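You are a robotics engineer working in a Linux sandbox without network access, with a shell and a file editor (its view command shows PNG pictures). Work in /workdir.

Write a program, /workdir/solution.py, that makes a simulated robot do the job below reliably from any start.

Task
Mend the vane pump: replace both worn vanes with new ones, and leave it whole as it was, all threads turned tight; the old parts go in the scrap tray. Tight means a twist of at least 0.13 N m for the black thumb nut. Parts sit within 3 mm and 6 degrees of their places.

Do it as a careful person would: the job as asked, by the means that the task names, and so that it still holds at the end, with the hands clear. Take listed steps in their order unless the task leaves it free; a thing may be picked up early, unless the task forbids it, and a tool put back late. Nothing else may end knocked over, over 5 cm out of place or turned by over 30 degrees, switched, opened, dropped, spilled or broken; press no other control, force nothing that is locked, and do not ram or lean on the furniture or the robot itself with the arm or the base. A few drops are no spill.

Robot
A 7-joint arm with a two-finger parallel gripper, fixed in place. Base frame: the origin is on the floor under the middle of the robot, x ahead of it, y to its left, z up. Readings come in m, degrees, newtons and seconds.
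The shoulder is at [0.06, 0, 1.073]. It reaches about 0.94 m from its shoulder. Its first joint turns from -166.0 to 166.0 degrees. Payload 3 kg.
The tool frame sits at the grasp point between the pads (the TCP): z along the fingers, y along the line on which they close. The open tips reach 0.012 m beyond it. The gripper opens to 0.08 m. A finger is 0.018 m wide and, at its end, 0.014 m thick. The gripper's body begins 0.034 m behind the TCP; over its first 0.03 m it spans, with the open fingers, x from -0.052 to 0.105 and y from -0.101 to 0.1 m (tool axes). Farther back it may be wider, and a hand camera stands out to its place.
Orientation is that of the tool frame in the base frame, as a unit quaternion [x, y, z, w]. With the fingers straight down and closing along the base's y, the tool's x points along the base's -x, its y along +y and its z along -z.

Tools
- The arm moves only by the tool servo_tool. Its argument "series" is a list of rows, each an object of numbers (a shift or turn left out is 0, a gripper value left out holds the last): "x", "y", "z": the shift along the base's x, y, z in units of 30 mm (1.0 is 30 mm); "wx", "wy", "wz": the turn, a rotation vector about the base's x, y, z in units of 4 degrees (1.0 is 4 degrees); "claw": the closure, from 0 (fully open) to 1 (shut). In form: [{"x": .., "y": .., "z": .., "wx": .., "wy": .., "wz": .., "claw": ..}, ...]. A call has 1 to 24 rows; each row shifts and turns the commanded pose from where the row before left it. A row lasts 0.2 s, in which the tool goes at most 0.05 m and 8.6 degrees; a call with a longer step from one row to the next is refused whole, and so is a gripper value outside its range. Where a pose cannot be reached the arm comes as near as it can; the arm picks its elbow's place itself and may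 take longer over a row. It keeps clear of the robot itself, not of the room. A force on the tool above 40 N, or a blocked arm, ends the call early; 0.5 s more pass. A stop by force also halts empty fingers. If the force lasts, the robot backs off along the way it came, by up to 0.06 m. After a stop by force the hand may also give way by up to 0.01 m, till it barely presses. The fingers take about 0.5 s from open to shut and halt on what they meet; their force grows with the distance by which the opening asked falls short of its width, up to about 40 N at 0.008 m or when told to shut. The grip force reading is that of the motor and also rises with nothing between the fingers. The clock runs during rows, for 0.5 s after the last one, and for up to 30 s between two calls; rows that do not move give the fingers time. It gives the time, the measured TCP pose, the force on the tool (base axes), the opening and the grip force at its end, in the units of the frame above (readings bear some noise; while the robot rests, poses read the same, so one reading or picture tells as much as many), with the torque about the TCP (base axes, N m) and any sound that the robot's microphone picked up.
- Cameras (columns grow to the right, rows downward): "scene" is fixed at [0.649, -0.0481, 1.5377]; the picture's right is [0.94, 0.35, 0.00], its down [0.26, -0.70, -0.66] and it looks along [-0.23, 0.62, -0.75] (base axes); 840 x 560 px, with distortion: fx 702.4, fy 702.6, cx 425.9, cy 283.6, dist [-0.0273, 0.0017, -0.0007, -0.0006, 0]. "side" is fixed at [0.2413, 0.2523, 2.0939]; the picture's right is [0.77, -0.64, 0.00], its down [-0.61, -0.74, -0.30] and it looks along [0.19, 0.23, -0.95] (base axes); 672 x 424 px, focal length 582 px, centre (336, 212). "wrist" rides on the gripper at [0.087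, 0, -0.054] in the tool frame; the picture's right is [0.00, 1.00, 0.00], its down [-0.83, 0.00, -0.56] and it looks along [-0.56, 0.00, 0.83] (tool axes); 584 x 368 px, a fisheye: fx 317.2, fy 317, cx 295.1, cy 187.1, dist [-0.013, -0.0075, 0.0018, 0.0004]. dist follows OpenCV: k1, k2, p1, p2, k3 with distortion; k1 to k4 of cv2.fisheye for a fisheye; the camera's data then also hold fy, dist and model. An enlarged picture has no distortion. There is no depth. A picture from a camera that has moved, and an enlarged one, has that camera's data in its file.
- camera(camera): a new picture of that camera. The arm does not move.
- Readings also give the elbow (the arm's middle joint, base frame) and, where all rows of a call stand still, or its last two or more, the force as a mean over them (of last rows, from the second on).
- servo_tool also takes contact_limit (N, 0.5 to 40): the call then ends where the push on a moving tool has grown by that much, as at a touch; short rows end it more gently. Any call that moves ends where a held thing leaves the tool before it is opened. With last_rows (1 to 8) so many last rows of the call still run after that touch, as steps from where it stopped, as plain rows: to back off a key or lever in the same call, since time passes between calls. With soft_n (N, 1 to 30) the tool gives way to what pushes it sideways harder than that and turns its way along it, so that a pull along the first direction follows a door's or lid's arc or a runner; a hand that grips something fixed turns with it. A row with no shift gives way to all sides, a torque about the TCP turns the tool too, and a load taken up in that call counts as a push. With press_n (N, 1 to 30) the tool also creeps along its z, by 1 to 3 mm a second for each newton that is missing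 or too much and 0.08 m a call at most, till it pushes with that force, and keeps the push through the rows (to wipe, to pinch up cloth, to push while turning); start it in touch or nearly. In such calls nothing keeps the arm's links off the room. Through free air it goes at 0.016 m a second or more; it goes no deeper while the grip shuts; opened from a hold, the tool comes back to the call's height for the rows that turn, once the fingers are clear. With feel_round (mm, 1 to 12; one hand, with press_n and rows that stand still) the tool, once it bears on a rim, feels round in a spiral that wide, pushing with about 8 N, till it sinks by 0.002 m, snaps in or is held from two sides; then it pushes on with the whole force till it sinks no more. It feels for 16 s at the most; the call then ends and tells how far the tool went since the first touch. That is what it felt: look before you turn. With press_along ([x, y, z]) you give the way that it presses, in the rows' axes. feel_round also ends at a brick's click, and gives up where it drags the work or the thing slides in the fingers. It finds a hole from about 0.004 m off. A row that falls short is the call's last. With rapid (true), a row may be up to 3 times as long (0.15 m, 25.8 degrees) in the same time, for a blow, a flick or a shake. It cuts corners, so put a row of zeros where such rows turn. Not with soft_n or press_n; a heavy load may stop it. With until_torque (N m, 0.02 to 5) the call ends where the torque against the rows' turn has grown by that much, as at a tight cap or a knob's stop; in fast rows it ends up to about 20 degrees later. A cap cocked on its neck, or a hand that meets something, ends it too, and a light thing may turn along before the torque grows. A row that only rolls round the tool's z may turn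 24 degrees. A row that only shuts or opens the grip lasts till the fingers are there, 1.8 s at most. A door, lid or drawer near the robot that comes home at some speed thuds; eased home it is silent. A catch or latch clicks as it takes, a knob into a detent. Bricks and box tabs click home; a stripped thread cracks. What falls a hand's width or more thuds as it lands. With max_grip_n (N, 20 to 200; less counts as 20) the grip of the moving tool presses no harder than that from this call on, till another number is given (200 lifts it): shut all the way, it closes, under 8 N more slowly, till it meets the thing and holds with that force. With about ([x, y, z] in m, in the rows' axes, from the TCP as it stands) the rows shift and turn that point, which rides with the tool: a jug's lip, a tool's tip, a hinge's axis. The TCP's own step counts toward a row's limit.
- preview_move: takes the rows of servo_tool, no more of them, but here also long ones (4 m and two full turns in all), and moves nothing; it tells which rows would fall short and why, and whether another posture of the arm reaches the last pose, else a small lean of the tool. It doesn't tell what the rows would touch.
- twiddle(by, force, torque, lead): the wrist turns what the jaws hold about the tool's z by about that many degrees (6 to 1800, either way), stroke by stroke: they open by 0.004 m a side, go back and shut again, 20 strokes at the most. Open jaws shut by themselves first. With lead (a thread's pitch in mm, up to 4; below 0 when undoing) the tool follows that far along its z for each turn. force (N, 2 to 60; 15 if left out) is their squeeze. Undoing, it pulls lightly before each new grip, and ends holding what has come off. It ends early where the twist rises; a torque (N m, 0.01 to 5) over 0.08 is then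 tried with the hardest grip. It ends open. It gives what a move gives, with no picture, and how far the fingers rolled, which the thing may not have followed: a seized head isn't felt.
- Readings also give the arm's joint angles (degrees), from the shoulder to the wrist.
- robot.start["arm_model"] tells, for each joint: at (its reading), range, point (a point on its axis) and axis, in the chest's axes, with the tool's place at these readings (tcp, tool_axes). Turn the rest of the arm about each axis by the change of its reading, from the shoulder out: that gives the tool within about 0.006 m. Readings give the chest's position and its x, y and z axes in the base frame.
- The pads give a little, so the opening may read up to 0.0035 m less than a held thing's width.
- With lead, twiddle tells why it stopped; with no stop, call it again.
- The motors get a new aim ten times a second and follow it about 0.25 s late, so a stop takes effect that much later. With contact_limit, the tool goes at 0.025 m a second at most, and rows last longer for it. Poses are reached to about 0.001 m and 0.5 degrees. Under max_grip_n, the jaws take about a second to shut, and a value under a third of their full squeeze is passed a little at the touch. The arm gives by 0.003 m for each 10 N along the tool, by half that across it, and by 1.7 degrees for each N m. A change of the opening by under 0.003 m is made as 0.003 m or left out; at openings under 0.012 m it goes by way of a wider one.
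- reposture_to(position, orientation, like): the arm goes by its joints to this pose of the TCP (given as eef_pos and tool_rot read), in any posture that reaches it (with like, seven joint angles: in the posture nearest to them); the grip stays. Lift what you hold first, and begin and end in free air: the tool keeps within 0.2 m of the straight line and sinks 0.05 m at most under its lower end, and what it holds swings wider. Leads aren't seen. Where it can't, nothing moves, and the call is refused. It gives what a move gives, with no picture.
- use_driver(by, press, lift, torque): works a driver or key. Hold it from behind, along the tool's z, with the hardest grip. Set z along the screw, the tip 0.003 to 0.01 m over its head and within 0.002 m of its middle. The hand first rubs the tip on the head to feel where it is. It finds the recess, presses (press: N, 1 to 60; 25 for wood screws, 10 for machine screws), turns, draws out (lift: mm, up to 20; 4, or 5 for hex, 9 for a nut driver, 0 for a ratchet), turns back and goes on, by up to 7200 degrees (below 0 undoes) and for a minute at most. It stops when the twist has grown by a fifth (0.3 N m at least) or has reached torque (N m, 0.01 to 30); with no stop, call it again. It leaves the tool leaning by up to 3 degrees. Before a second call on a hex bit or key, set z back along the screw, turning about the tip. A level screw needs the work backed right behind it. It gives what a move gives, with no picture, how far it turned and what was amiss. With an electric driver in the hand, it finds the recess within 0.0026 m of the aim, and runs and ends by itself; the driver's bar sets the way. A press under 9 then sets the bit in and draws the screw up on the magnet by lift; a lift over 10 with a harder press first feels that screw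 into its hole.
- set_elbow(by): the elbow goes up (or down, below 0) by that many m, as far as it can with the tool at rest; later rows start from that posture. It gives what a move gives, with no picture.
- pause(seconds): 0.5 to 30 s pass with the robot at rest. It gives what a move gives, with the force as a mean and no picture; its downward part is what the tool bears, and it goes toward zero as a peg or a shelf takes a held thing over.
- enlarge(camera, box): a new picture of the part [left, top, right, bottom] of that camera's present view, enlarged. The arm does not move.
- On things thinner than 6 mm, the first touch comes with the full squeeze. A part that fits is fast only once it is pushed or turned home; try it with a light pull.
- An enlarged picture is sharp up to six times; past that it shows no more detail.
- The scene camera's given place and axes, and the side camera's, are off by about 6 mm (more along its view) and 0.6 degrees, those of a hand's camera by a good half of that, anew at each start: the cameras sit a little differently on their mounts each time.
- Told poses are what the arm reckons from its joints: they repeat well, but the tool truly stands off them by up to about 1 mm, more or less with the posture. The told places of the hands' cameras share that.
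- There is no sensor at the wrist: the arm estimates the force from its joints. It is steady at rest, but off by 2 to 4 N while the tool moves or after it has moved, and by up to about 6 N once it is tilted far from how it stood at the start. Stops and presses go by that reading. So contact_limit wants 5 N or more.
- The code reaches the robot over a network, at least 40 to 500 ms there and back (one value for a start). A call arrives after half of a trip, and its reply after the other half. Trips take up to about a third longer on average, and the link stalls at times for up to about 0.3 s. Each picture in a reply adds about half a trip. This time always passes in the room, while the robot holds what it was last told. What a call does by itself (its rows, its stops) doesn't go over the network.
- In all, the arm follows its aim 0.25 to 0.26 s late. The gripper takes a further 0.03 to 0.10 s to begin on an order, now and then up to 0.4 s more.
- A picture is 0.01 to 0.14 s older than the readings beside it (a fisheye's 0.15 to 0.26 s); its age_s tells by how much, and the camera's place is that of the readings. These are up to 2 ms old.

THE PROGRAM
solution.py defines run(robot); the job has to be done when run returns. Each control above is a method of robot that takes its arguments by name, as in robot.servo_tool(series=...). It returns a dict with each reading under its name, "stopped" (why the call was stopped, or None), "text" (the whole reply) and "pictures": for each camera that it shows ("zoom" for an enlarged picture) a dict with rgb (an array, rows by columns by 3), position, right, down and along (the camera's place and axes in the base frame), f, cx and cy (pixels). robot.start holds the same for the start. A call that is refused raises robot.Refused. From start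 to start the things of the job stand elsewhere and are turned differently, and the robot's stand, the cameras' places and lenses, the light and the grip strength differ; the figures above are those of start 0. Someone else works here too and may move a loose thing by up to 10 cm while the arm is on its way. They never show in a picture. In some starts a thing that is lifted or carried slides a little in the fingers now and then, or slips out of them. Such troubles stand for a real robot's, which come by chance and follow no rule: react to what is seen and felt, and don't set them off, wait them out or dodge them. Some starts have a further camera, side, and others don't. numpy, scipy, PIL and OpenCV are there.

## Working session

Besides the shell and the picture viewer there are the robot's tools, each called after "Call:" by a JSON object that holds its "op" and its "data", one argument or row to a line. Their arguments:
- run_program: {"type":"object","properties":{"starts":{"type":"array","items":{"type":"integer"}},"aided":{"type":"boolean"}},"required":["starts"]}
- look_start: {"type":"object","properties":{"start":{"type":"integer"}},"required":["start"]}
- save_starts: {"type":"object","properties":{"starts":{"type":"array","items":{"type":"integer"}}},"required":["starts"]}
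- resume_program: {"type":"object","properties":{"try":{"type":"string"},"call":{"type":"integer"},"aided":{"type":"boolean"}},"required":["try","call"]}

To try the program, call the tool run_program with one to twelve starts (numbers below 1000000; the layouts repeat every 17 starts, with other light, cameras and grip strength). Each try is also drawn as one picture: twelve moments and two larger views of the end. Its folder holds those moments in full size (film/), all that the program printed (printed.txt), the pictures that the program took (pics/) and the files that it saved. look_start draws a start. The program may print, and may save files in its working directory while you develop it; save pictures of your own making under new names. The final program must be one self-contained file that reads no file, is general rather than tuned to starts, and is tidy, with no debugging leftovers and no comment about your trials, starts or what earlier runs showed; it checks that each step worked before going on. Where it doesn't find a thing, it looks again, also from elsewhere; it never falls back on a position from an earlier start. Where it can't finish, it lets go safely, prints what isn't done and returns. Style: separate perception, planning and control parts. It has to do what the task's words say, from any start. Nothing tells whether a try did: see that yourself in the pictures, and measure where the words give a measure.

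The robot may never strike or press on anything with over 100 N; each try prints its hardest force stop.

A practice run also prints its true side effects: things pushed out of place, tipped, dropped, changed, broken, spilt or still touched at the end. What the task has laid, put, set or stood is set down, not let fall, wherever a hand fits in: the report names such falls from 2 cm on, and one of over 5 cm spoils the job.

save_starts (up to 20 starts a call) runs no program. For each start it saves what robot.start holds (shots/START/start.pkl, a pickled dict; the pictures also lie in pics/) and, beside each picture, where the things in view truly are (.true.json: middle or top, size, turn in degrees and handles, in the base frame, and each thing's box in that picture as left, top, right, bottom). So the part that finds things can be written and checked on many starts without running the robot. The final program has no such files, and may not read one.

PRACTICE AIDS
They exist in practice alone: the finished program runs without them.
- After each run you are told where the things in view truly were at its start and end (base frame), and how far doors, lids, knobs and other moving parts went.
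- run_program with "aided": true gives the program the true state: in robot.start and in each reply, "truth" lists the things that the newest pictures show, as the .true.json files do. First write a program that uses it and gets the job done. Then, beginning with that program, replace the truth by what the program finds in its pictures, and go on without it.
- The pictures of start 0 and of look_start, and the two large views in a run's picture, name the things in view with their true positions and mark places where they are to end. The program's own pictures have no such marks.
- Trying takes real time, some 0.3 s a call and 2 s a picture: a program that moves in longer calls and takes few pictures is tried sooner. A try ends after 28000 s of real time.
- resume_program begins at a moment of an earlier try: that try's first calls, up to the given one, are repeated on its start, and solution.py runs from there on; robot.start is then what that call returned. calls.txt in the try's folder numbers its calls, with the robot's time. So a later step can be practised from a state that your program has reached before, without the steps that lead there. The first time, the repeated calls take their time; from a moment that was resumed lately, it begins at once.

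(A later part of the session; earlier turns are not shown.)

View /workdir/tmp/a.png

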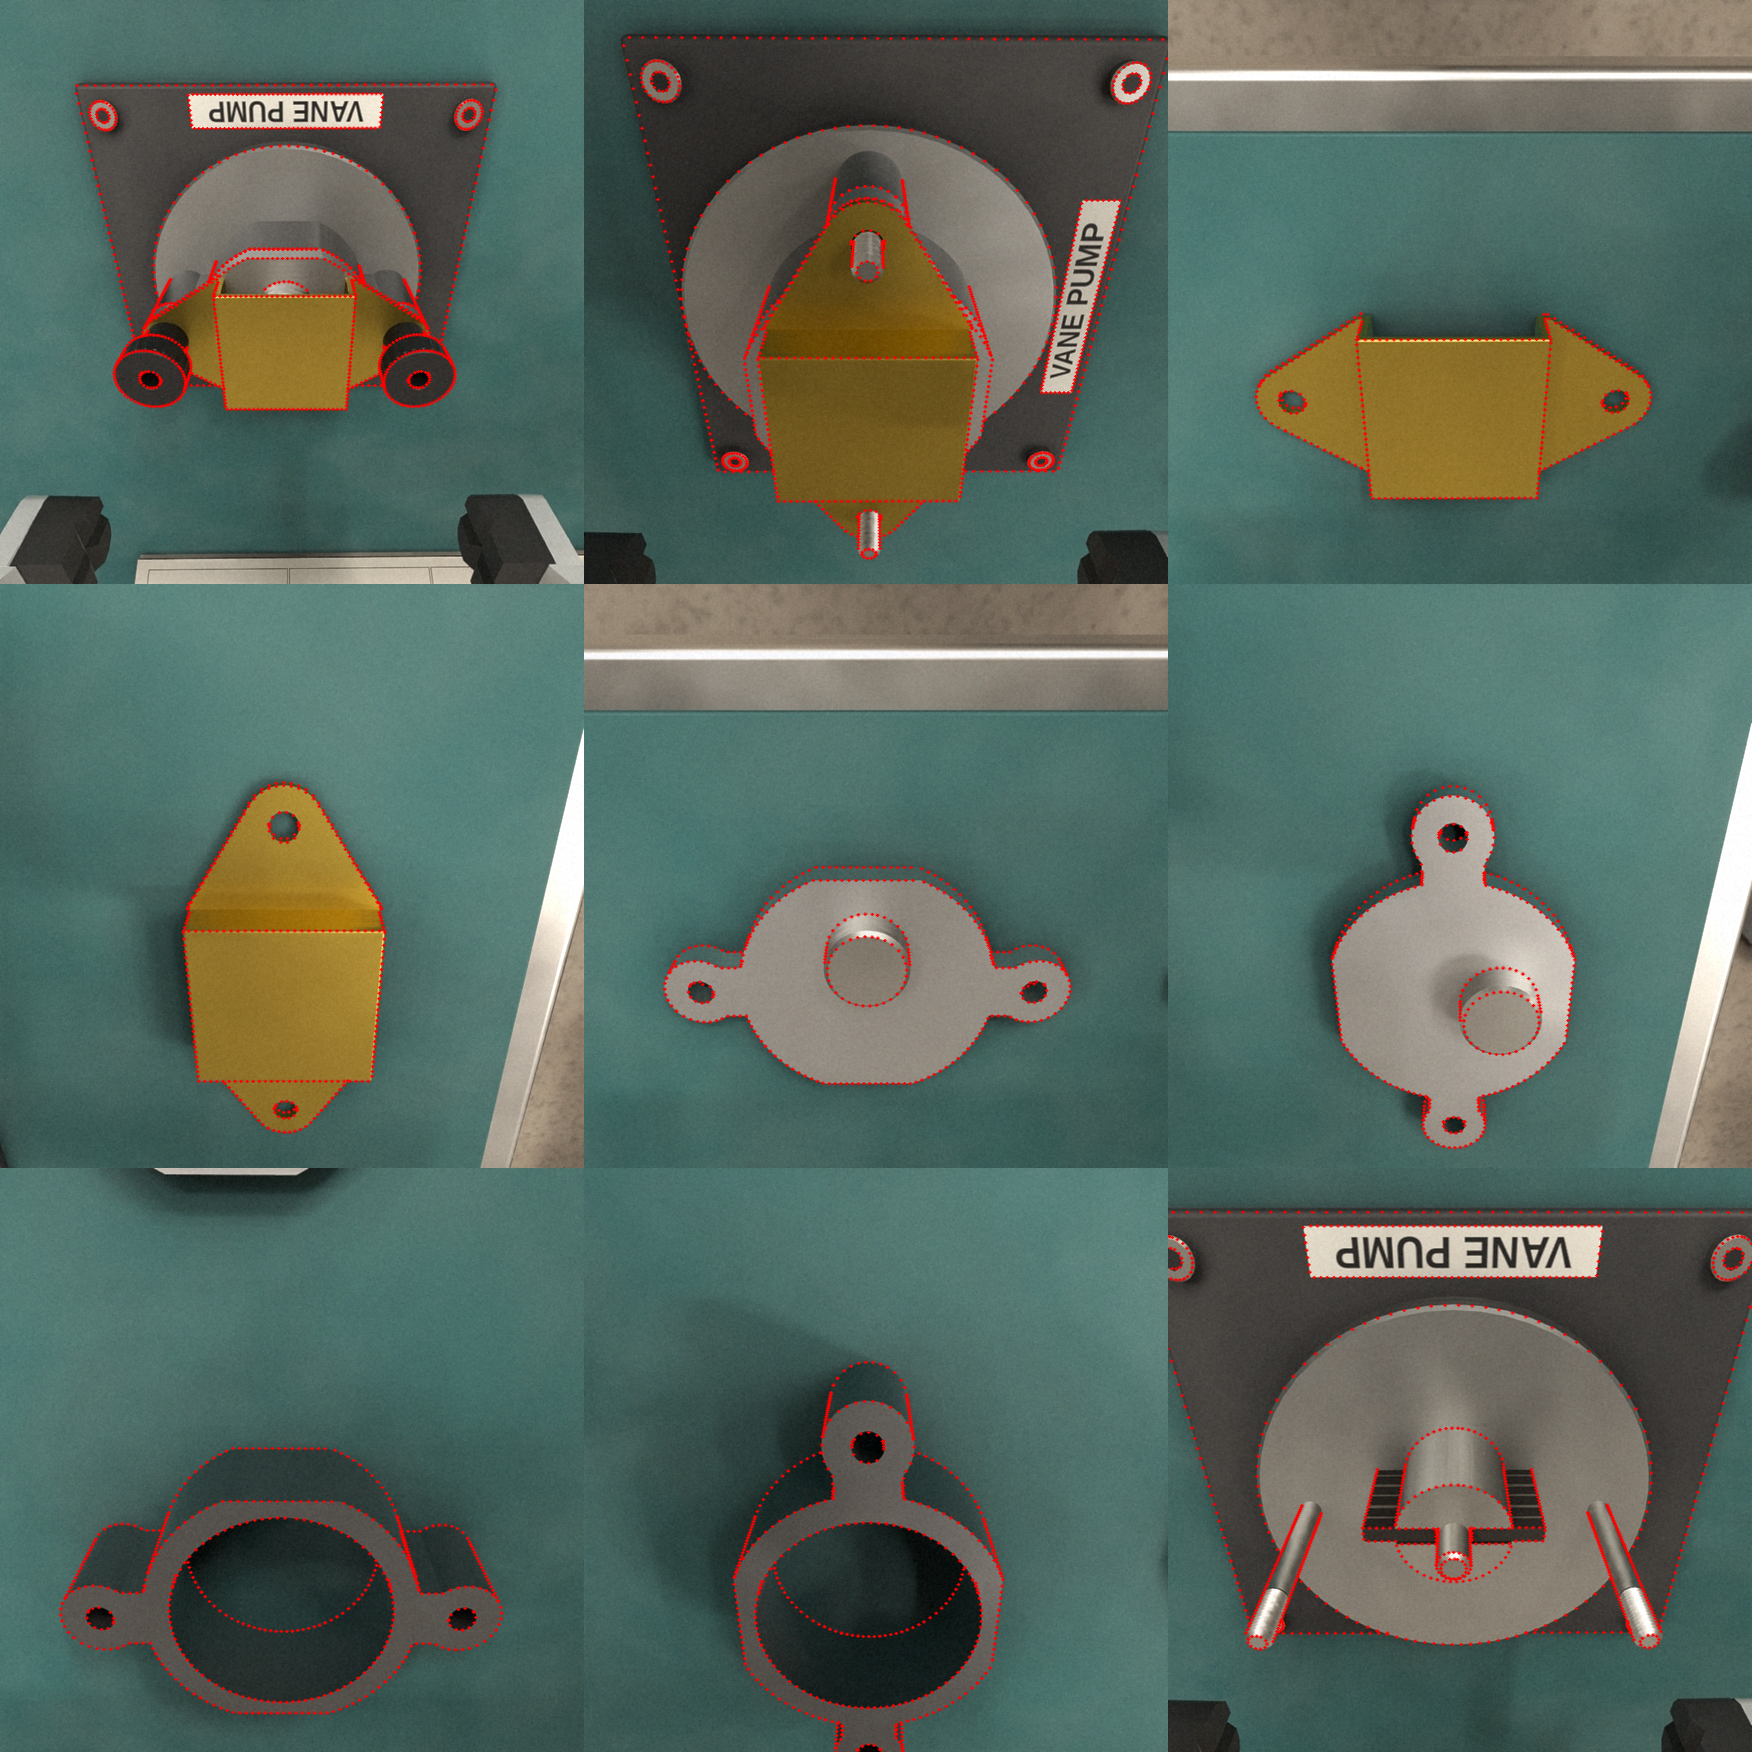

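```bash
cd /workdir; ls -la . src dev tmp runs | head -150
```

```text
.:
total 44
drwxr-xr-x  9 agent agent 4096 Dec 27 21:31 .
drwxr-xr-x 22 root  root  4096 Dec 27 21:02 ..
drwxr-xr-x  2 agent agent 4096 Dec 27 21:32 dev
drwxr-xr-x  2 agent agent 4096 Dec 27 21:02 pics
drwxr-xr-x  8 agent agent 4096 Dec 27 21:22 runs
drwxr-xr-x 19 agent agent 4096 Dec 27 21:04 shots
-rw-r--r--  1 agent agent 6136 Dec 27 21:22 solution.py
drwxr-xr-x  2 agent agent 4096 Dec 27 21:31 src
drwxr-xr-x  3 agent agent 4096 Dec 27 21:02 start0
drwxr-xr-x  2 agent agent 4096 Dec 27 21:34 tmp

dev:
total 76
drwxr-xr-x 2 agent agent 4096 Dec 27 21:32 .
drwxr-xr-x 9 agent agent 4096 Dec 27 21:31 ..
-rw-r--r-- 1 agent agent 3032 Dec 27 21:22 base.py
-rw-r--r-- 1 agent agent 1202 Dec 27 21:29 cal0.py
-rw-r--r-- 1 agent agent 1495 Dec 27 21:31 cal1.py
-rw-r--r-- 1 agent agent 2196 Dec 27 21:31 cal2.py
-rw-r--r-- 1 agent agent 4860 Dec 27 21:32 cal3.py
-rw-r--r-- 1 agent agent  977 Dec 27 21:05 e1.py
-rw-r--r-- 1 agent agent  961 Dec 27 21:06 e2.py
-rw-r--r-- 1 agent agent 1678 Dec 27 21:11 e3.py
-rw-r--r-- 1 agent agent 3104 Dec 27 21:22 e4.py
-rw-r--r-- 1 agent agent 1426 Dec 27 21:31 fitcore.py
-rw-r--r-- 1 agent agent 1097 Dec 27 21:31 lib.py
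-rw-r--r-- 1 agent agent 3672 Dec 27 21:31 measure.py
-rw-r--r-- 1 agent agent  705 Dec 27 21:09 mont.py
-rw-r--r-- 1 agent agent 1124 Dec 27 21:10 ortho0.py
-rw-r--r-- 1 agent agent  630 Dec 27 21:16 pp.py
-rw-r--r-- 1 agent agent  752 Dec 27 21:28 showlog.py

runs:
total 32
drwxr-xr-x 8 agent agent 4096 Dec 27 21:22 .
drwxr-xr-x 9 agent agent 4096 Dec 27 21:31 ..
drwxr-xr-x 4 agent agent 4096 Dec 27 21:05 002_start3
drwxr-xr-x 4 agent agent 4096 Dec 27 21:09 003_start3
drwxr-xr-x 4 agent agent 4096 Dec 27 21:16 004_start3
drwxr-xr-x 4 agent agent 4096 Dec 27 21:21 005_start3
drwxr-xr-x 4 agent agent 4096 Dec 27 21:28 006_start0
drwxr-xr-x 4 agent agent 4096 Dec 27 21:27 006_start9

src:
total 24
drwxr-xr-x 2 agent agent 4096 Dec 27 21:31 .
drwxr-xr-x 9 agent agent 4096 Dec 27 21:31 ..
-rw-r--r-- 1 agent agent  260 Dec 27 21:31 00_head.py
-rw-r--r-- 1 agent agent 8362 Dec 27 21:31 10_geometry.py

tmp:
total 16640
drwxr-xr-x 2 agent agent    4096 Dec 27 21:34 .
drwxr-xr-x 9 agent agent    4096 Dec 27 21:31 ..
-rw-r--r-- 1 agent agent 4470478 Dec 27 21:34 a.png
-rw-r--r-- 1 agent agent 1534737 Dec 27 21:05 b.png
-rw-r--r-- 1 agent agent    2241 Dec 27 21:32 cal2.pkl
-rw-r--r-- 1 agent agent    7298 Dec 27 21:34 cal3.pkl
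-rw-r--r-- 1 agent agent 3984448 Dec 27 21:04 m0.png
-rw-r--r-- 1 agent agent 3959676 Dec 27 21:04 m1.png
-rw-r--r-- 1 agent agent 3057363 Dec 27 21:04 m2.png
-rw-r--r-- 1 agent agent     549 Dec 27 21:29 t.py
```

```bash
cd /workdir; cat src/00_head.py src/10_geometry.py; cat dev/fitcore.py dev/lib.py
```

```text
"""Mends the vane pump: takes it apart, swaps the two worn vanes for new ones and builds it up again."""

import cv2
import numpy as np
from scipy.optimize import least_squares
from scipy.spatial import ConvexHull
from scipy.spatial.transform import Rotation

# ======================================================================================
# Geometry: poses are 4 x 4 matrices, lengths are in mm and angles in degrees
# ======================================================================================

X, Y, Z = np.eye(3)


def pose(position=(0, 0, 0), rotation=None):
    matrix = np.eye(4)
    matrix[:3, 3] = position
    if rotation is not None:
        matrix[:3, :3] = rotation
    return matrix


def turn(axis, degrees):
    return Rotation.from_rotvec(np.asarray(axis, float) * degrees, degrees=True).as_matrix()


def nudge(values):
    """The pose of a shift (three values) and a rotation vector (three more)."""
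    return pose(values[:3], turn(values[3:], 1.0))


def flat(x, y, z, yaw=0.0):
    return pose((x, y, z), turn(Z, yaw))


def shifted(frame, shift):
    return pose(shift) @ frame


def inverse(frame):
    return pose(-frame[:3, :3].T @ frame[:3, 3], frame[:3, :3].T)


def apply(frame, points):
    return np.asarray(points, float) @ frame[:3, :3].T + frame[:3, 3]


def place(frame):
    return frame[:3, 3].copy()


def unit(vector):
    return vector / np.maximum(np.linalg.norm(vector, axis=-1, keepdims=True), 1e-9)


def heading(vector):
    return float(np.degrees(np.arctan2(vector[1], vector[0])))


def wrap(degrees, period=360.0):
    return (degrees + period / 2) % period - period / 2


def angle_between(a, b):
    return float(np.degrees(np.arccos(np.clip(unit(a) @ unit(b), -1, 1))))


def difference(target, source):
    """The shift and the rotation vector that take source to target."""
    rotation = Rotation.from_matrix(target[:3, :3] @ source[:3, :3].T)
    return place(target) - place(source), rotation.as_rotvec(degrees=True)


def swing(a, b):
    """The smallest rotation that takes direction a to direction b."""
    return turn(unit(np.cross(a, b)), angle_between(a, b))


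def fingers_down(position, yaw):
    """The tool pointing down, with its x axis (the camera's side) towards the heading yaw."""
    return pose(position, turn(Z, yaw) @ np.diag([1.0, -1.0, -1.0]))


# Plane figures are functions that give a point's signed distance from the outline.

def circle(x, y, radius):
    return lambda p: np.hypot(p[..., 0] - x, p[..., 1] - y) - radius


def box(x0, x1, y0, y1):
    return lambda p: np.maximum(np.maximum(x0 - p[..., 0], p[..., 0] - x1),
                                np.maximum(y0 - p[..., 1], p[..., 1] - y1))


def hull(points):
    sides = ConvexHull(np.asarray(points, float)).equations
    return lambda p: (p @ sides[:, :2].T + sides[:, 2]).max(axis=-1)


def arc(x, y, radius, count=36):
    angles = np.linspace(0, 2 * np.pi, count, endpoint=False)
    return [(x + radius * np.cos(a), y + radius * np.sin(a)) for a in angles]


def union(*figures):
    return lambda p: np.min([figure(p) for figure in figures], axis=0)


def common(*figures):
    return lambda p: np.max([figure(p) for figure in figures], axis=0)


def cut(figure, *holes):
    return lambda p: np.max([figure(p)] + [-hole(p) for hole in holes], axis=0)


class Prism:
    """A plane figure drawn out from height z0 to z1; rims names the edges that show."""

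    def __init__(self, figure, z0, z1, rims="top bottom sides", spacing=1.5):
        self.figure, self.z0, self.z1, self.rims, self.spacing = figure, z0, z1, rims, spacing
        coarse = self._grid(np.array([-110.0, -110.0]), np.array([110.0, 110.0]), 1.0)
        near = coarse[figure(coarse) < 1.0]
        low, high = near.min(axis=0) - 1.0, near.max(axis=0) + 1.0
        step = 0.2 if (high - low).max() < 60 else 0.4
        grid = self._grid(low, high, step)
        contours = cv2.findContours((figure(grid) < 0).astype(np.uint8), cv2.RETR_LIST, cv2.CHAIN_APPROX_NONE)[0]
        self.loops = [self._snap(grid[c[:, 0, 1], c[:, 0, 0]]) for c in contours]
        self.stride = max(1, round(spacing / step))
        outline = np.vstack([points for points, _ in self.loops])
        self.low, self.high = np.append(outline.min(axis=0), z0), np.append(outline.max(axis=0), z1)

    @staticmethod
    def _grid(low, high, step):
        return np.stack(np.meshgrid(np.arange(low[0], high[0], step), np.arange(low[1], high[1], step)), -1)

    def _snap(self, points):
        for _ in range(3):
            normals = unit(np.stack([self.figure(points + d) - self.figure(points - d) for d in 0.01 * np.eye(2)], -1))
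            points = points - normals * self.figure(points)[:, None]
        return points, normals

    def distance(self, points):
        height = points[..., 2]
        return np.maximum(self.figure(points[..., :2]), np.maximum(self.z0 - height, height - self.z1))

    def rim_samples(self):
        """Points on the upper and lower rims, with their tangents and outward directions."""
        samples = [np.zeros((0, 9))]
        for points, normals in self.loops:
            p, n = points[self.stride // 2::self.stride], normals[self.stride // 2::self.stride]
            one = np.ones(len(p))
            for name, height, side in (("top", self.z1, 1), ("bottom", self.z0, -1)):
                if name in self.rims:
                    samples.append(np.column_stack([p, height * one, -n[:, 1], n[:, 0], 0 * one, n, side * one]))
        return np.vstack(samples)

    def side_samples(self, eye):
        """The same for the lines along which the walls turn away from the eye."""
        samples = [np.zeros((0, 9))]
        if "sides" in self.rims:
            heights = np.arange(self.z0 + self.spacing / 2, self.z1, self.spacing)
            for points, normals in self.loops:
                facing = np.sum(normals * (eye[:2] - points), axis=1) > 0
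                for i in np.flatnonzero(facing != np.roll(facing, 1)):
                    middle, outward = (points[i] + points[i - 1]) / 2, unit(normals[i] + normals[i - 1])
                    samples.append(np.array([[*middle, z, 0, 0, 1, *outward, 0] for z in heights]).reshape(-1, 9))
        return np.vstack(samples)

    def blocks(self, starts, ends):
        """Which of the straight lines from starts to ends pass through the prism."""
        rays = ends - starts
        safe = np.where(np.abs(rays) < 1e-9, 1e-9, rays)
        a, b = (self.low - starts) / safe, (self.high - starts) / safe
        enter = np.maximum(np.minimum(a, b).max(axis=1), 0.0)
        leave = np.minimum(np.maximum(a, b).min(axis=1), 1.0)
        hit = enter < leave
        if hit.any():
            along = enter[hit, None] + (leave - enter)[hit, None] * np.linspace(0.01, 0.99, 14)
            inside = self.figure(starts[hit, None, :2] + along[..., None] * rays[hit, None, :2]) < 0
            hit[hit] = inside.any(axis=1)
        return hit


class Shape:
    """A rigid thing made of prisms."""

    def __init__(self, *prisms):
        self.prisms = prisms
        rims = np.vstack([prism.rim_samples() for prism in prisms])
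        beside = rims[:, :3] + rims[:, 6:] * [0.3, 0.3, -0.3]
        self.rims = rims[self.distance(beside) > 0]
        self.hull = np.vstack([np.column_stack([points[::4], np.full(len(points[::4]), z)])
                               for prism in prisms for points, _ in prism.loops for z in (prism.z0, prism.z1)])
        self.hull = self.hull[ConvexHull(self.hull).vertices]
        self.middle = (self.hull.min(axis=0) + self.hull.max(axis=0)) / 2

    def distance(self, points):
        return np.min([prism.distance(points) for prism in self.prisms], axis=0)

    def blocks(self, starts, ends):
        hit = np.zeros(len(starts), bool)
        for prism in self.prisms:
            hit[~hit] = prism.blocks(starts[~hit], ends[~hit])
        return hit

    def edges(self, eye):
        """Points on the edges that an eye (in the shape's frame) sees: place, tangent, and a point just off it."""
        samples = np.vstack([self.rims] + [prism.side_samples(eye) for prism in self.prisms])
        points, tangents, outward = samples[:, :3], samples[:, 3:6], samples[:, 6:].copy()
        sight = eye - points
        faces = (np.sum(outward[:, :2] * sight[:, :2], axis=1) > 0) | (outward[:, 2] * sight[:, 2] >= 0)
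        resting = self.distance(points + outward * 0.3) < 0
        outward[resting, 2] *= -1
        off = points + outward * 0.3
        seen = faces & ~self.blocks(off, np.broadcast_to(eye, off.shape))
        return points[seen], tangents[seen], off[seen]
class View:
    def __init__(self, picture, frame):
        self.frame = frame
        self.f, self.centre = picture["f"], np.array([picture["cx"], picture["cy"]])
        self.rgb = picture['rgb']
        self.size = np.array(self.rgb.shape[1::-1])
        self.tone = cv2.GaussianBlur(np.sqrt(self.rgb.astype(np.float32) + 4.0), (0, 0), 0.9)
    def project(self, q):
        return self.f * q[..., :2] / np.maximum(q[..., 2:], 1.0) + self.centre
    def find_edges(self, px, normal, reach):
        steps = np.arange(-reach - 1.5, reach + 1.51, 0.5)
        tangent = normal[:, ::-1] * [1, -1]
        prof = 0
        for s in (-2.4, -1.2, 0, 1.2, 2.4):
            m = (px[:, None] + normal[:, None] * steps[None, :, None] + tangent[:, None] * s).astype(np.float32)
            prof = prof + cv2.remap(self.tone, m[..., 0], m[..., 1], cv2.INTER_LINEAR, borderMode=cv2.BORDER_REPLICATE) / 5
        g = np.linalg.norm(prof[:, 3:] - prof[:, :-3], axis=2) / 1.5
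        at = (steps[3:] + steps[:-3]) / 2
        peak = (g[:, 1:-1] >= g[:, :-2]) & (g[:, 1:-1] > g[:, 2:])
        s = g[:, 1:-1]
        score = peak * s / (s + 0.25) * np.exp(-0.5 * (at[1:-1] / (0.7 * reach)) ** 2)
        k = score.argmax(axis=1); i = np.arange(len(px))
        a, b, c = g[i, k], g[i, k + 1], g[i, k + 2]
        off = at[k + 1] + 0.5 * np.clip(0.5 * (a - c) / np.minimum(a - 2 * b + c, -1e-6), -.5, .5)
        return off, b * peak[i, k]
import sys,pickle,json
for f in ('src/00_head.py','src/10_geometry.py','dev/fitcore.py'): exec(open('/workdir/'+f).read())
np.set_printoptions(suppress=True,linewidth=200,precision=3)
A0=np.array([[0,1,0],[-.8269,0,-.5624],[-.5624,0,.8269]]); A0=Rotation.from_matrix(A0).as_matrix()
MOUNT=pose([86.5,0,-53.0],A0.T)
def tool_of(e):
    p=e['pic']; A=Rotation.from_matrix(np.array([p['right'],p['down'],p['along']]).T).as_matrix()
    return pose(np.array(e['pos'])*1e3, A@A0)
def overlay(view, cam, items, scale=1, occl=()):
    im=cv2.resize(view.rgb[...,::-1],None,fx=scale,fy=scale,interpolation=cv2.INTER_CUBIC).copy()
    for sh,T in items:
        eye=apply(inverse(T),place(cam)); p,t,o=sh.edges(eye); o=apply(T,o); keep=np.ones(len(p),bool)
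        for s2,T2 in list(items)+list(occl):
            if T2 is not T: keep&=~s2.blocks(apply(inverse(T2),o),np.broadcast_to(apply(inverse(T2),place(cam)),o.shape))
        for q in view.project(apply(inverse(cam)@T,p[keep])):
            cv2.circle(im,tuple(int(round(x)) for x in ((q+.5)*scale-.5)*8),8,(0,0,255),-1,cv2.LINE_AA,3)
    return im
```

```bash
cd /workdir; cat dev/base.py dev/e4.py dev/cal3.py dev/measure.py dev/mont.py dev/showlog.py
```

```text
import numpy as np, cv2, pickle, time, os, re
from scipy.spatial.transform import Rotation as Rot
Z=np.array([0,0,1.])
def down(yaw_deg, pitch=0.0):
    R0 = np.array([[-1., 0, 0], [0, 1, 0], [0, 0, -1]])
    return Rot.from_euler('z', yaw_deg, degrees=True).as_matrix() @ R0 @ Rot.from_euler('y', pitch, degrees=True).as_matrix()
class Abort(Exception): pass
class Arm:
    def __init__(s, robot):
        s.r = robot; s.last = robot.start; s.log=[]
    @property
    def p(s): return np.array(s.last['eef_pos'])
    @property
    def R(s): return Rot.from_quat(s.last['tool_rot']).as_matrix()
    def note(s, o, tag=''):
        s.last = o
        extra=[l for l in o['text'].split('\n') if not l.startswith(('t:','chest','elbow','eef','tool_rot','contact_f','mean f','ft_t','finger_gap','grasp_f','joint'))]
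        print(f"{tag:8s} t={o['t']} p={o['eef_pos']} F={o.get('mean force',o['contact_force'])} T={o['ft_torque']} gap={o['finger_gap']} g={o['grasp_force']} q={[int(x) for x in o['joint angles']]}", extra or '', o['stopped'] or '')
        return o
    def go(s, p=None, R=None, claw=None, step=0.03, rstep=8.0, hold=0, tag='go', ok=False, **kw):
        d = np.zeros(3) if p is None else np.array(p, float)-s.p
        w = np.zeros(3) if R is None else Rot.from_matrix(R @ s.R.T).as_rotvec(degrees=True)
        n = max(1, int(np.ceil(max(np.linalg.norm(d) / step, np.linalg.norm(w) / rstep))))
        rows = []
        for i in range(n):
            row = dict(x=d[0] / n / .03, y=d[1] / n / .03, z=d[2] / n / .03, wx=w[0] / n / 4, wy=w[1] / n / 4, wz=w[2] / n / 4)
            row = {k: float(v) for k, v in row.items()}
            if claw is not None: row['claw'] = claw
            rows.append(row)
        rows += [dict(x=0.)] * hold
        while rows:
            o = s.note(s.r.servo_tool(series=rows[:24], **kw), tag); rows = rows[24:]
            if o['stopped']:
                if ok: return o
                raise Abort(o['stopped'])
        return o
    def settle(s,p,R,tol=.00025,n=5):
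        for k in range(n):
            e=s.p-p; er=Rot.from_matrix(s.R@R.T).as_rotvec(degrees=True)
            print('      err mm', np.round(e * 1e3, 1), 'deg', np.round(er, 2))
            if np.linalg.norm(e[:2])<tol and abs(e[2])<.0006 and np.linalg.norm(er)<.3: return
            s.go(p,R,tag='settle')
    def rp(s, p, R, like=None):
        kw = {} if like is None else dict(like=[float(x) for x in like])
        return s.note(s.r.reposture_to(position=[float(x) for x in p], orientation=[float(x) for x in Rot.from_matrix(R).as_quat()], **kw), 'repost')
    def shot(s, name, box=None, cam='wrist'):
        o = s.r.camera(camera=cam) if box is None else s.r.enlarge(camera=cam, box=box)
        pic = o['pictures']['zoom' if box is not None else cam]
        s.log.append(dict(name=name, pic=pic, pos=s.last['eef_pos'], rot=s.last['tool_rot'], q=s.last['joint angles'], gap=s.last['finger_gap'], truth=o.get('truth'), keys=list(o)))
        pickle.dump(s.log, open('shots.pkl', 'wb'))
        return o
def run(robot):
    try: job(robot)
    except Abort as e: print('ABORT',e)
def job(robot):
    a = Arm(robot)
    u=np.array([.70711,-.70711,0]); v=np.array([.70711,.70711,0])
    c=np.array([t for t in robot.start['truth'] if t['name']=='oil baffle'][0]['centre'])
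    c=u*round(c@u/.025)*.025+v*round(c@v/.025)*.025; print(c)
    P = lambda U,V,z: c+u*U+v*V+Z*z
    R = down(135)
    def tr(o,pat='.'): print('   TRUTH', [(t['name'],t.get('centre'),t['yaw'],t.get('tilt'),t['size']) for t in o['truth'] if re.search(pat,t['name'])])
    def views(name, U, V, z, box, yaws=(45,135,225)):
        for yaw in yaws:
            a.go(P(U,V,z), down(yaw), claw=0.0, hold=1)
            a.shot(f'{name}{yaw}',box)
        a.go(R=down(135))
    a.go(P(0,0,.97), down(90))
    views('whole',0,0,.88,[135,0,455,320])
    for U,pu,pv in ((.042,-.02,-.16),(-.042,-.09,-.16)):
        a.go(P(U,0,.86), down(135), claw=0.6)
        a.go(P(U,0,.8225), down(135), step=.01); a.settle(P(U,0,.8225), down(135))
        def roll(deg, dz=0, per=24):
            n=int(np.ceil(abs(deg)/per)); return [dict(wz=deg/n/4, z=dz/n/.03) for _ in range(n)]
        a.note(robot.servo_tool(series=roll(-132)),'roll')
        z=.8225
        for k in range(9):
            rows=([dict(claw=.62)]+roll(-264, z-a.p[2]) if k else [])+[dict(claw=1.0)]+roll(264,.00073)
            o=a.note(robot.servo_tool(series=rows,max_grip_n=25),'stroke'); z+=.00073
            if o['stopped']: raise Abort('stroke')
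        a.go(a.p+Z*0.04, step=0.004, contact_limit=10)
        a.go(P(U,0,.86),down(135)); tr(a.shot('nut_in_hand',[195,140,395,340]),'nut')
        o=a.go(P(pu,pv,.86),down(135),ok=True)
        if not o['stopped']:
            a.go(P(pu,pv,.77)); a.go(P(pu,pv,.755), contact_limit=6, step=0.003, ok=True)
            a.go(claw=0.5, hold=2); a.go(a.p+Z*.03); tr(a.shot('nut_table',[195,100,395,300]),'nut')
        a.go(P(pu,pv,.87))
    views('baffle',0,0,.85,[155,20,435,300],(45,135,225))
    def take(name, z, U, V, dz):
        a.go(P(0,0,.84), down(135), claw=0.0); a.go(P(0,0,z), down(135), step=.01, contact_limit=8); a.settle(P(0,0,z), down(135))
        a.go(claw=1.0, max_grip_n=30); a.shot(name+'_gripped',[155,70,435,350])
        a.go(a.p+Z*(.85-z), step=.004, contact_limit=12); tr(a.shot(name+'_hand',[155,70,435,350]),name)
        a.go(P(U,V,.85)); a.shot(name+'_hand2',[155,70,435,350]); a.go(P(U,V,z-dz+.01)); a.go(P(U,V,z-dz-.005),contact_limit=6, step=.003,ok=True)
        a.go(claw=0.0,hold=1); a.go(P(U,V,.85))
        views(name+'_table',U,V,.835 if name!='ring' else .84,[175,10,415,250],(45,135,225))
        tr(a.log[-1],name)
        a.go(P(U,V,.87))
    take('baffle',.8085,.07,-.165,.054)
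    views('cover',0,0,.85,[155,20,435,300])
    take('cover',.7995,.20,-.165,.046)
    views('ring',0,0,.85,[155,20,435,300])
    take('ring',.778,.19,-.05,.016)
    views('rotor',0,0,.84,[155,20,435,300],(45,90,135,225))
    a.go(P(0,0,.825), down(45)); tr(a.shot('rotor_close',[225,110,365,250]),'vane')
    a.go(P(0,.05,.85), down(45)); a.shot('rotor_top',[225,0,365,140])
    a.go(P(0,0,.85), down(135))
exec(open('/workdir/dev/measure.py').read())
D=dict(pu=75,pv0=-75,pv1=59,pz=5,dr=56,dz=16,su=67,sv0=-67,sv1=51,sr=4.5,sz=8,hx=2.2,lu=35,lv0=-72,lv1=-61,
  rv=-11.5,rr=14,rz=45.6,slot=2.25,shr=3.8,shz=57.8,sht=2.8,stu=42,str=3,stz=68.3,stt=2.0,vu0=4.2,vu1=21.5,vz=44.8,vt=2,thz=54.2,
  Ro=32,Ri=26,Rf=29.5,Re=9,Rn=6.5,Rh=3.3,RH=30, Ch=3.3,CH=8,Cb=9.5,Cbt=8.5,Cbz=18,
  Bu=22,Bv=23,Bt=2,BH=14,Be=9,Bh=3.3,Bw=23, Nr=11,Nb=6.5,Nz=14,NH=24,Nh=3,
  fx=9,fz1=12,fz0=-8,fp=9,ft=14)
def base(d):
    return Shape(Prism(box(-d.pu,d.pu,d.pv0,d.pv1),0,d.pz,'top',3),Prism(circle(0,0,d.dr),d.pz,d.dz,'top',3),
      *[Prism(cut(circle(a*d.su,b,d.sr),circle(a*d.su,b,d.hx)),d.pz,d.sz,'top',1) for a in(-1,1) for b in(d.sv0,d.sv1)],
      Prism(box(-d.lu,d.lu,d.lv0,d.lv1),d.pz,d.pz+.4,'top'),
      Prism(cut(circle(0,d.rv,d.rr),box(-20,20,d.rv-d.slot,d.rv+d.slot)),d.dz,d.rz),Prism(circle(0,d.rv,d.shr),d.dz,d.shz-1,'top sides',1),Prism(circle(0,d.rv,d.sht),d.shz-1,d.shz,'top',1),
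      *[Prism(circle(a*d.stu,0,d.str),d.dz,d.stz-1,'sides',1) for a in(-1,1)],*[Prism(circle(a*d.stu,0,d.stt),d.stz-1,d.stz,'top',1) for a in(-1,1)])
def vanes(d): return Shape(Prism(box(d.vu0,d.vu1,d.rv-d.vt,d.rv+d.vt),d.dz,d.vz),Prism(box(-d.vu1,-d.vu0,d.rv-d.vt,d.rv+d.vt),d.dz,d.vz))
def outline(d): return union(common(circle(0,0,d.Ro),box(-60,60,-d.Rf,d.Rf)),box(-d.stu,d.stu,-d.Rn,d.Rn),circle(d.stu,0,d.Re),circle(-d.stu,0,d.Re))
def ring(d): return Shape(Prism(cut(outline(d),circle(0,0,d.Ri),circle(d.stu,0,d.Rh),circle(-d.stu,0,d.Rh)),0,d.RH))
def cover(d): return Shape(Prism(cut(outline(d),circle(d.stu,0,d.Ch),circle(-d.stu,0,d.Ch)),0,d.CH),Prism(circle(0,d.rv,d.Cb),d.CH,d.Cbz-1,'sides bottom'),Prism(circle(0,d.rv,d.Cbt),d.Cbz-1,d.Cbz,'top'))
def baffle(d):
    P=[]
    for a in(-1,1):
        P.append(Prism(cut(hull(arc(a*d.stu,0,d.Be)+[(a*d.Bu,-d.Bw),(a*d.Bu,d.Bw)]),circle(a*d.stu,0,d.Bh)),0,d.Bt))
        P.append(Prism(box(*sorted((a*d.Bu,a*(d.Bu-d.Bt))),-d.Bv,d.Bv),0,d.BH-d.Bt,'sides'))
    return Shape(*P,Prism(box(-d.Bu,d.Bu,-d.Bv,d.Bv),d.BH-d.Bt,d.BH,'top sides'))
def nut(d): return Shape(Prism(cut(circle(0,0,d.Nb),circle(0,0,d.Nh)),0,d.Nz,spacing=1),Prism(cut(circle(0,0,d.Nr),circle(0,0,d.Nh)),d.Nz,d.NH,spacing=1))
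def finger(d): return Shape(Prism(box(-d.fx,d.fx,0,d.ft),d.fz0,d.fz1,''))
def slant(d): return Shape(Prism(hull([(9,-6),(15,-6),(27,-40),(14,-40)]),-10.5,10.5,''))
B=dict(base=base,vanes=vanes,ring=ring,cover=cover,baffle=baffle,nut=nut,_finger=finger,_slant=slant)
SL=pose([0,0,0],np.array([[0,0,1],[1,0,0],[0,1,0.]]))
obs=[];state={};sig={}
st0=pickle.load(open('tmp/cal2.pkl','rb'))[1]
for s,cu,cv_ in ((0,-50,725),(9,0,575)):
    L=pickle.load(open(f'runs/006_start{s}/shots.pkl','rb'))
    T0=flat(*(U_*cu+V_*cv_+[0,0,740]),-45)
    state[f'm{s}']=st0[f'm{s}']; sig[f'm{s}']=[3,3,3,.4,.4,.4]; state[f'p{s}']=np.zeros(4); sig[f'p{s}']=[1,1,.5,.1]
    for i,e in enumerate(L):
        m=re.match(r'(rotor|whole|baffle|cover|ring|baffle_table|cover_table|ring_table)(\d+|_close|_top)$',e['name']) if (re:=__import__('re')) else 0
        if not m: continue
        k=f'v{s}_{i}'; state[k]=np.zeros(6); sig[k]=[.3,.3,.3,.05,.05,.05]
        ct=lambda st,s=s: inverse(pose(st[f'm{s}'][:3])@MOUNT@nudge([0,0,0,*st[f'm{s}'][3:]]))
        fn=lambda st,tool=tool_of(e),k=k,s=s,T0=T0,ct=ct: ct(st)@inverse(tool@nudge(st[k]))@T0@flat(*st[f'p{s}'])
        at=lambda T,fn=fn: (lambda st: fn(st)@T)
        g=m.group(1); items=[]
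        if 'table' in g:
            n=g[:-6]; U,V=dict(baffle=(70,-165),cover=(200,-165),ring=(190,-50))[n]; kk=f'o{s}{n}'; state[kk]=np.zeros(4); sig[kk]=[2,2,.3,1]
            items=[(n,lambda st,fn=fn,kk=kk,U=U,V=V: fn(st)@flat(U,V,0)@flat(*st[kk]))]
        else:
            items=[('base',fn)]; lv=['rotor','ring','cover','baffle','whole'].index(g)
            if lv<2: items.append(('vanes',at(np.eye(4))))
            for j,(n,z) in enumerate((('ring',16),('cover',46),('baffle',54))):
                if lv>j:
                    kk=f'a{s}{n}'; state[kk]=np.zeros(4); sig[kk]=[.1,.1,.1,.1]
                    items.append((n,lambda st,fn=fn,kk=kk,z=z: fn(st)@flat(0,0,z)@flat(*st[kk])))
            if lv==4: items+=[('nut',at(flat(a*42,0,56))) for a in(-1,1)]
        for a in (0,180):
            F=flat(0,0,0,a)@pose([0,e['gap']*500,0])
            items+=[('_finger',lambda st,F=F,ct=ct: ct(st)@F),('_slant',lambda st,F=F,ct=ct: ct(st)@F@SL)]
        obs.append(dict(view=View(e['pic'],None),items=items,name=e['name']))
if __name__=='__main__':
    free=[f for f in D if f not in('dz','fx','fz1','fz0','fp','ft')]
    d,st=measure(B,D,free,obs,state,sig,[12,10,8,6,5,4,3,3])
    for k in st: print(k,st[k]) if k[0]!='v' else 0
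    print(np.std([st[k] for k in st if k[0]=='v'],axis=0))
    pickle.dump((dict(d),st),open('tmp/cal3.pkl','wb'))
    show(B,d,[obs[i] for i in (0,4,6,7,12,13,18,19,21)],st)
exec(open('/workdir/dev/lib.py').read())
U_=np.array([.70711,-.70711,0]); V_=np.array([.70711,.70711,0])
class Dm(dict):
    __getattr__=dict.__getitem__
def owner(S,p):
    k=np.array([np.abs(pr.figure(p[:,:2]))+np.maximum(0,np.maximum(pr.z0-p[:,2],p[:,2]-pr.z1)) for pr in S.prisms]).argmin(0)
    return k
def moved(S,S2,p,k):
    q=p.copy()
    for i,(a,b) in enumerate(zip(S.prisms,S2.prisms)):
        m=k==i
        if not m.any(): continue
        xy=p[m,:2]; n=unit(np.stack([a.figure(xy+d)-a.figure(xy-d) for d in .01*np.eye(2)],-1))
        q[m,:2]=xy-n*(b.figure(xy)-a.figure(xy))[:,None]
        q[m,2]=b.z0+(p[m,2]-a.z0)/(a.z1-a.z0)*(b.z1-b.z0)
    return q
def measure(builders,dims,free,obs,state,sig,reaches,verbose=True):
    """obs: list of dict(view, items=[(shape name, fn(state)->pose in camera frame)]), state: dict name->array"""
    keys=list(state); x0=np.concatenate([state[k] for k in keys]); idx=np.cumsum([0]+[len(state[k]) for k in keys])
    sg=np.concatenate([np.broadcast_to(sig[k],len(state[k])) for k in keys]); x=x0.copy(); d0=Dm(dims); dims=Dm(dims)
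    un=lambda x:{k:x[idx[i]:idx[i+1]] for i,k in enumerate(keys)}
    for reach in reaches:
        S={n:b(dims) for n,b in builders.items()}
        S2={f:{n:b(Dm(dims,**{f:dims[f]+.05})) for n,b in builders.items()} for f in free}
        J=[];r=[];W=[]
        for o in obs:
            vw=o['view']; Ts=[fn(un(x)) for n,fn in o['items']]
            for (n,fn),T in zip(o['items'],Ts):
                if n.startswith('_'): continue
                p,t,off=S[n].edges(place(inverse(T))); keep=np.ones(len(p),bool); off=apply(T,off)
                for (n2,_),T2 in zip(o['items'],Ts):
                    if T2 is not T: keep&=~S[n2].blocks(apply(inverse(T2),off),np.broadcast_to(place(inverse(T2)),off.shape))
                px=vw.project(apply(T,p)); keep&=(px>4).all(1)&(px<vw.size-5).all(1)
                p,t,px=p[keep],t[keep],px[keep]
                if not len(p): continue
                tp=unit(vw.project(apply(T,p+.1*t))-px); nr=tp[:,::-1]*[-1,1]
                e,s=vw.find_edges(px,nr,reach)
                w=s/(s+.15)*(s>.05)/np.sqrt(1+(e/(.2*reach+.3))**2)
                j=np.zeros((len(p),len(x)+len(free)))
                for i in range(len(x)):
                    xx=x.copy(); xx[i]+=.01; T3=fn(un(xx))
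                    if not np.array_equal(T3,T): j[:,i]=((vw.project(apply(T3,p))-px)*nr).sum(1)/.01
                k=owner(S[n],p)
                for i,f in enumerate(free): j[:,len(x)+i]=((vw.project(apply(T,moved(S[n],S2[f][n],p,k)))-px)*nr).sum(1)/.05
                J.append(j);r.append(e);W.append(w)
        J=np.vstack(J);r=np.concatenate(r);W=np.concatenate(W)/1.5
        P=np.diag(np.concatenate([1/sg,np.full(len(free),1/3.)])); pr=P@np.concatenate([x0-x,[d0[f]-dims[f] for f in free]])
        A=np.vstack([J*W[:,None],P]); dx=np.linalg.lstsq(A,np.concatenate([r*W,pr]),rcond=None)[0]
        x+=dx[:len(x)]
        for i,f in enumerate(free): dims[f]+=dx[len(x)+i]
        if verbose: print(reach,len(r),'med',np.median(np.abs(r[W>.1])).round(2))
    sd=np.sqrt(np.diag(np.linalg.inv(A.T@A)))[len(x):]
    print(', '.join(f'{f}={dims[f]:.2f}({s:.2f})' for f,s in zip(free,sd)))
    return dims,un(x)
def show(builders,dims,obs,st,cols=3,out='tmp/a.png',scale=1):
    S={n:b(dims) for n,b in builders.items()}
    ims=[overlay(o['view'],np.eye(4),[(S[n],fn(st)) for n,fn in o['items'] if not n.startswith('_')],scale,occl=[(S[n],fn(st)) for n,fn in o['items'] if n.startswith('_')]) for o in obs]
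    while len(ims)%cols: ims.append(ims[0]*0)
    cv2.imwrite(out,np.vstack([np.hstack(ims[k:k+cols]) for k in range(0,len(ims),cols)]))
import sys,cv2,numpy as np,glob
# usage: mont.py out cols size files...
out,cols,size=sys.argv[1],int(sys.argv[2]),int(sys.argv[3]); fs=sys.argv[4:]
ims=[]
for f in fs:
    i=cv2.imread(f); s=size/max(i.shape[:2]); i=cv2.resize(i,None,fx=s,fy=s,interpolation=cv2.INTER_AREA if s<1 else cv2.INTER_CUBIC)
    cv2.putText(i,f.split('/')[-1][:-4],(4,14),cv2.FONT_HERSHEY_SIMPLEX,.45,(0,255,255),1); ims.append(i)
h=max(i.shape[0] for i in ims); w=max(i.shape[1] for i in ims)
ims=[cv2.copyMakeBorder(i,0,h-i.shape[0],0,w-i.shape[1],cv2.BORDER_CONSTANT) for i in ims]
while len(ims)%cols: ims.append(np.zeros_like(ims[0]))
cv2.imwrite(out,np.vstack([np.hstack(ims[k:k+cols]) for k in range(0,len(ims),cols)]))
import sys,pickle,cv2,numpy as np,re
L=pickle.load(open(sys.argv[1],'rb')); pat=sys.argv[2]; cols=int(sys.argv[3]); size=int(sys.argv[4])
ims=[]
for k,e in enumerate(L):
    if not re.search(pat,e['name']): continue
    i=e['pic']['rgb'][...,::-1].copy(); s=size/max(i.shape[:2]); i=cv2.resize(i,None,fx=s,fy=s,interpolation=cv2.INTER_AREA if s<1 else cv2.INTER_CUBIC)
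    cv2.putText(i,f"{k} {e['name']}",(4,14),0,.5,(0,255,255),1); ims.append(i)
h=max(i.shape[0] for i in ims); w=max(i.shape[1] for i in ims)
ims=[cv2.copyMakeBorder(i,0,h-i.shape[0],0,w-i.shape[1],cv2.BORDER_CONSTANT) for i in ims]
while len(ims)%cols: ims.append(np.zeros_like(ims[0]))
cv2.imwrite('tmp/a.png',np.vstack([np.hstack(ims[k:k+cols]) for k in range(0,len(ims),cols)]))
```

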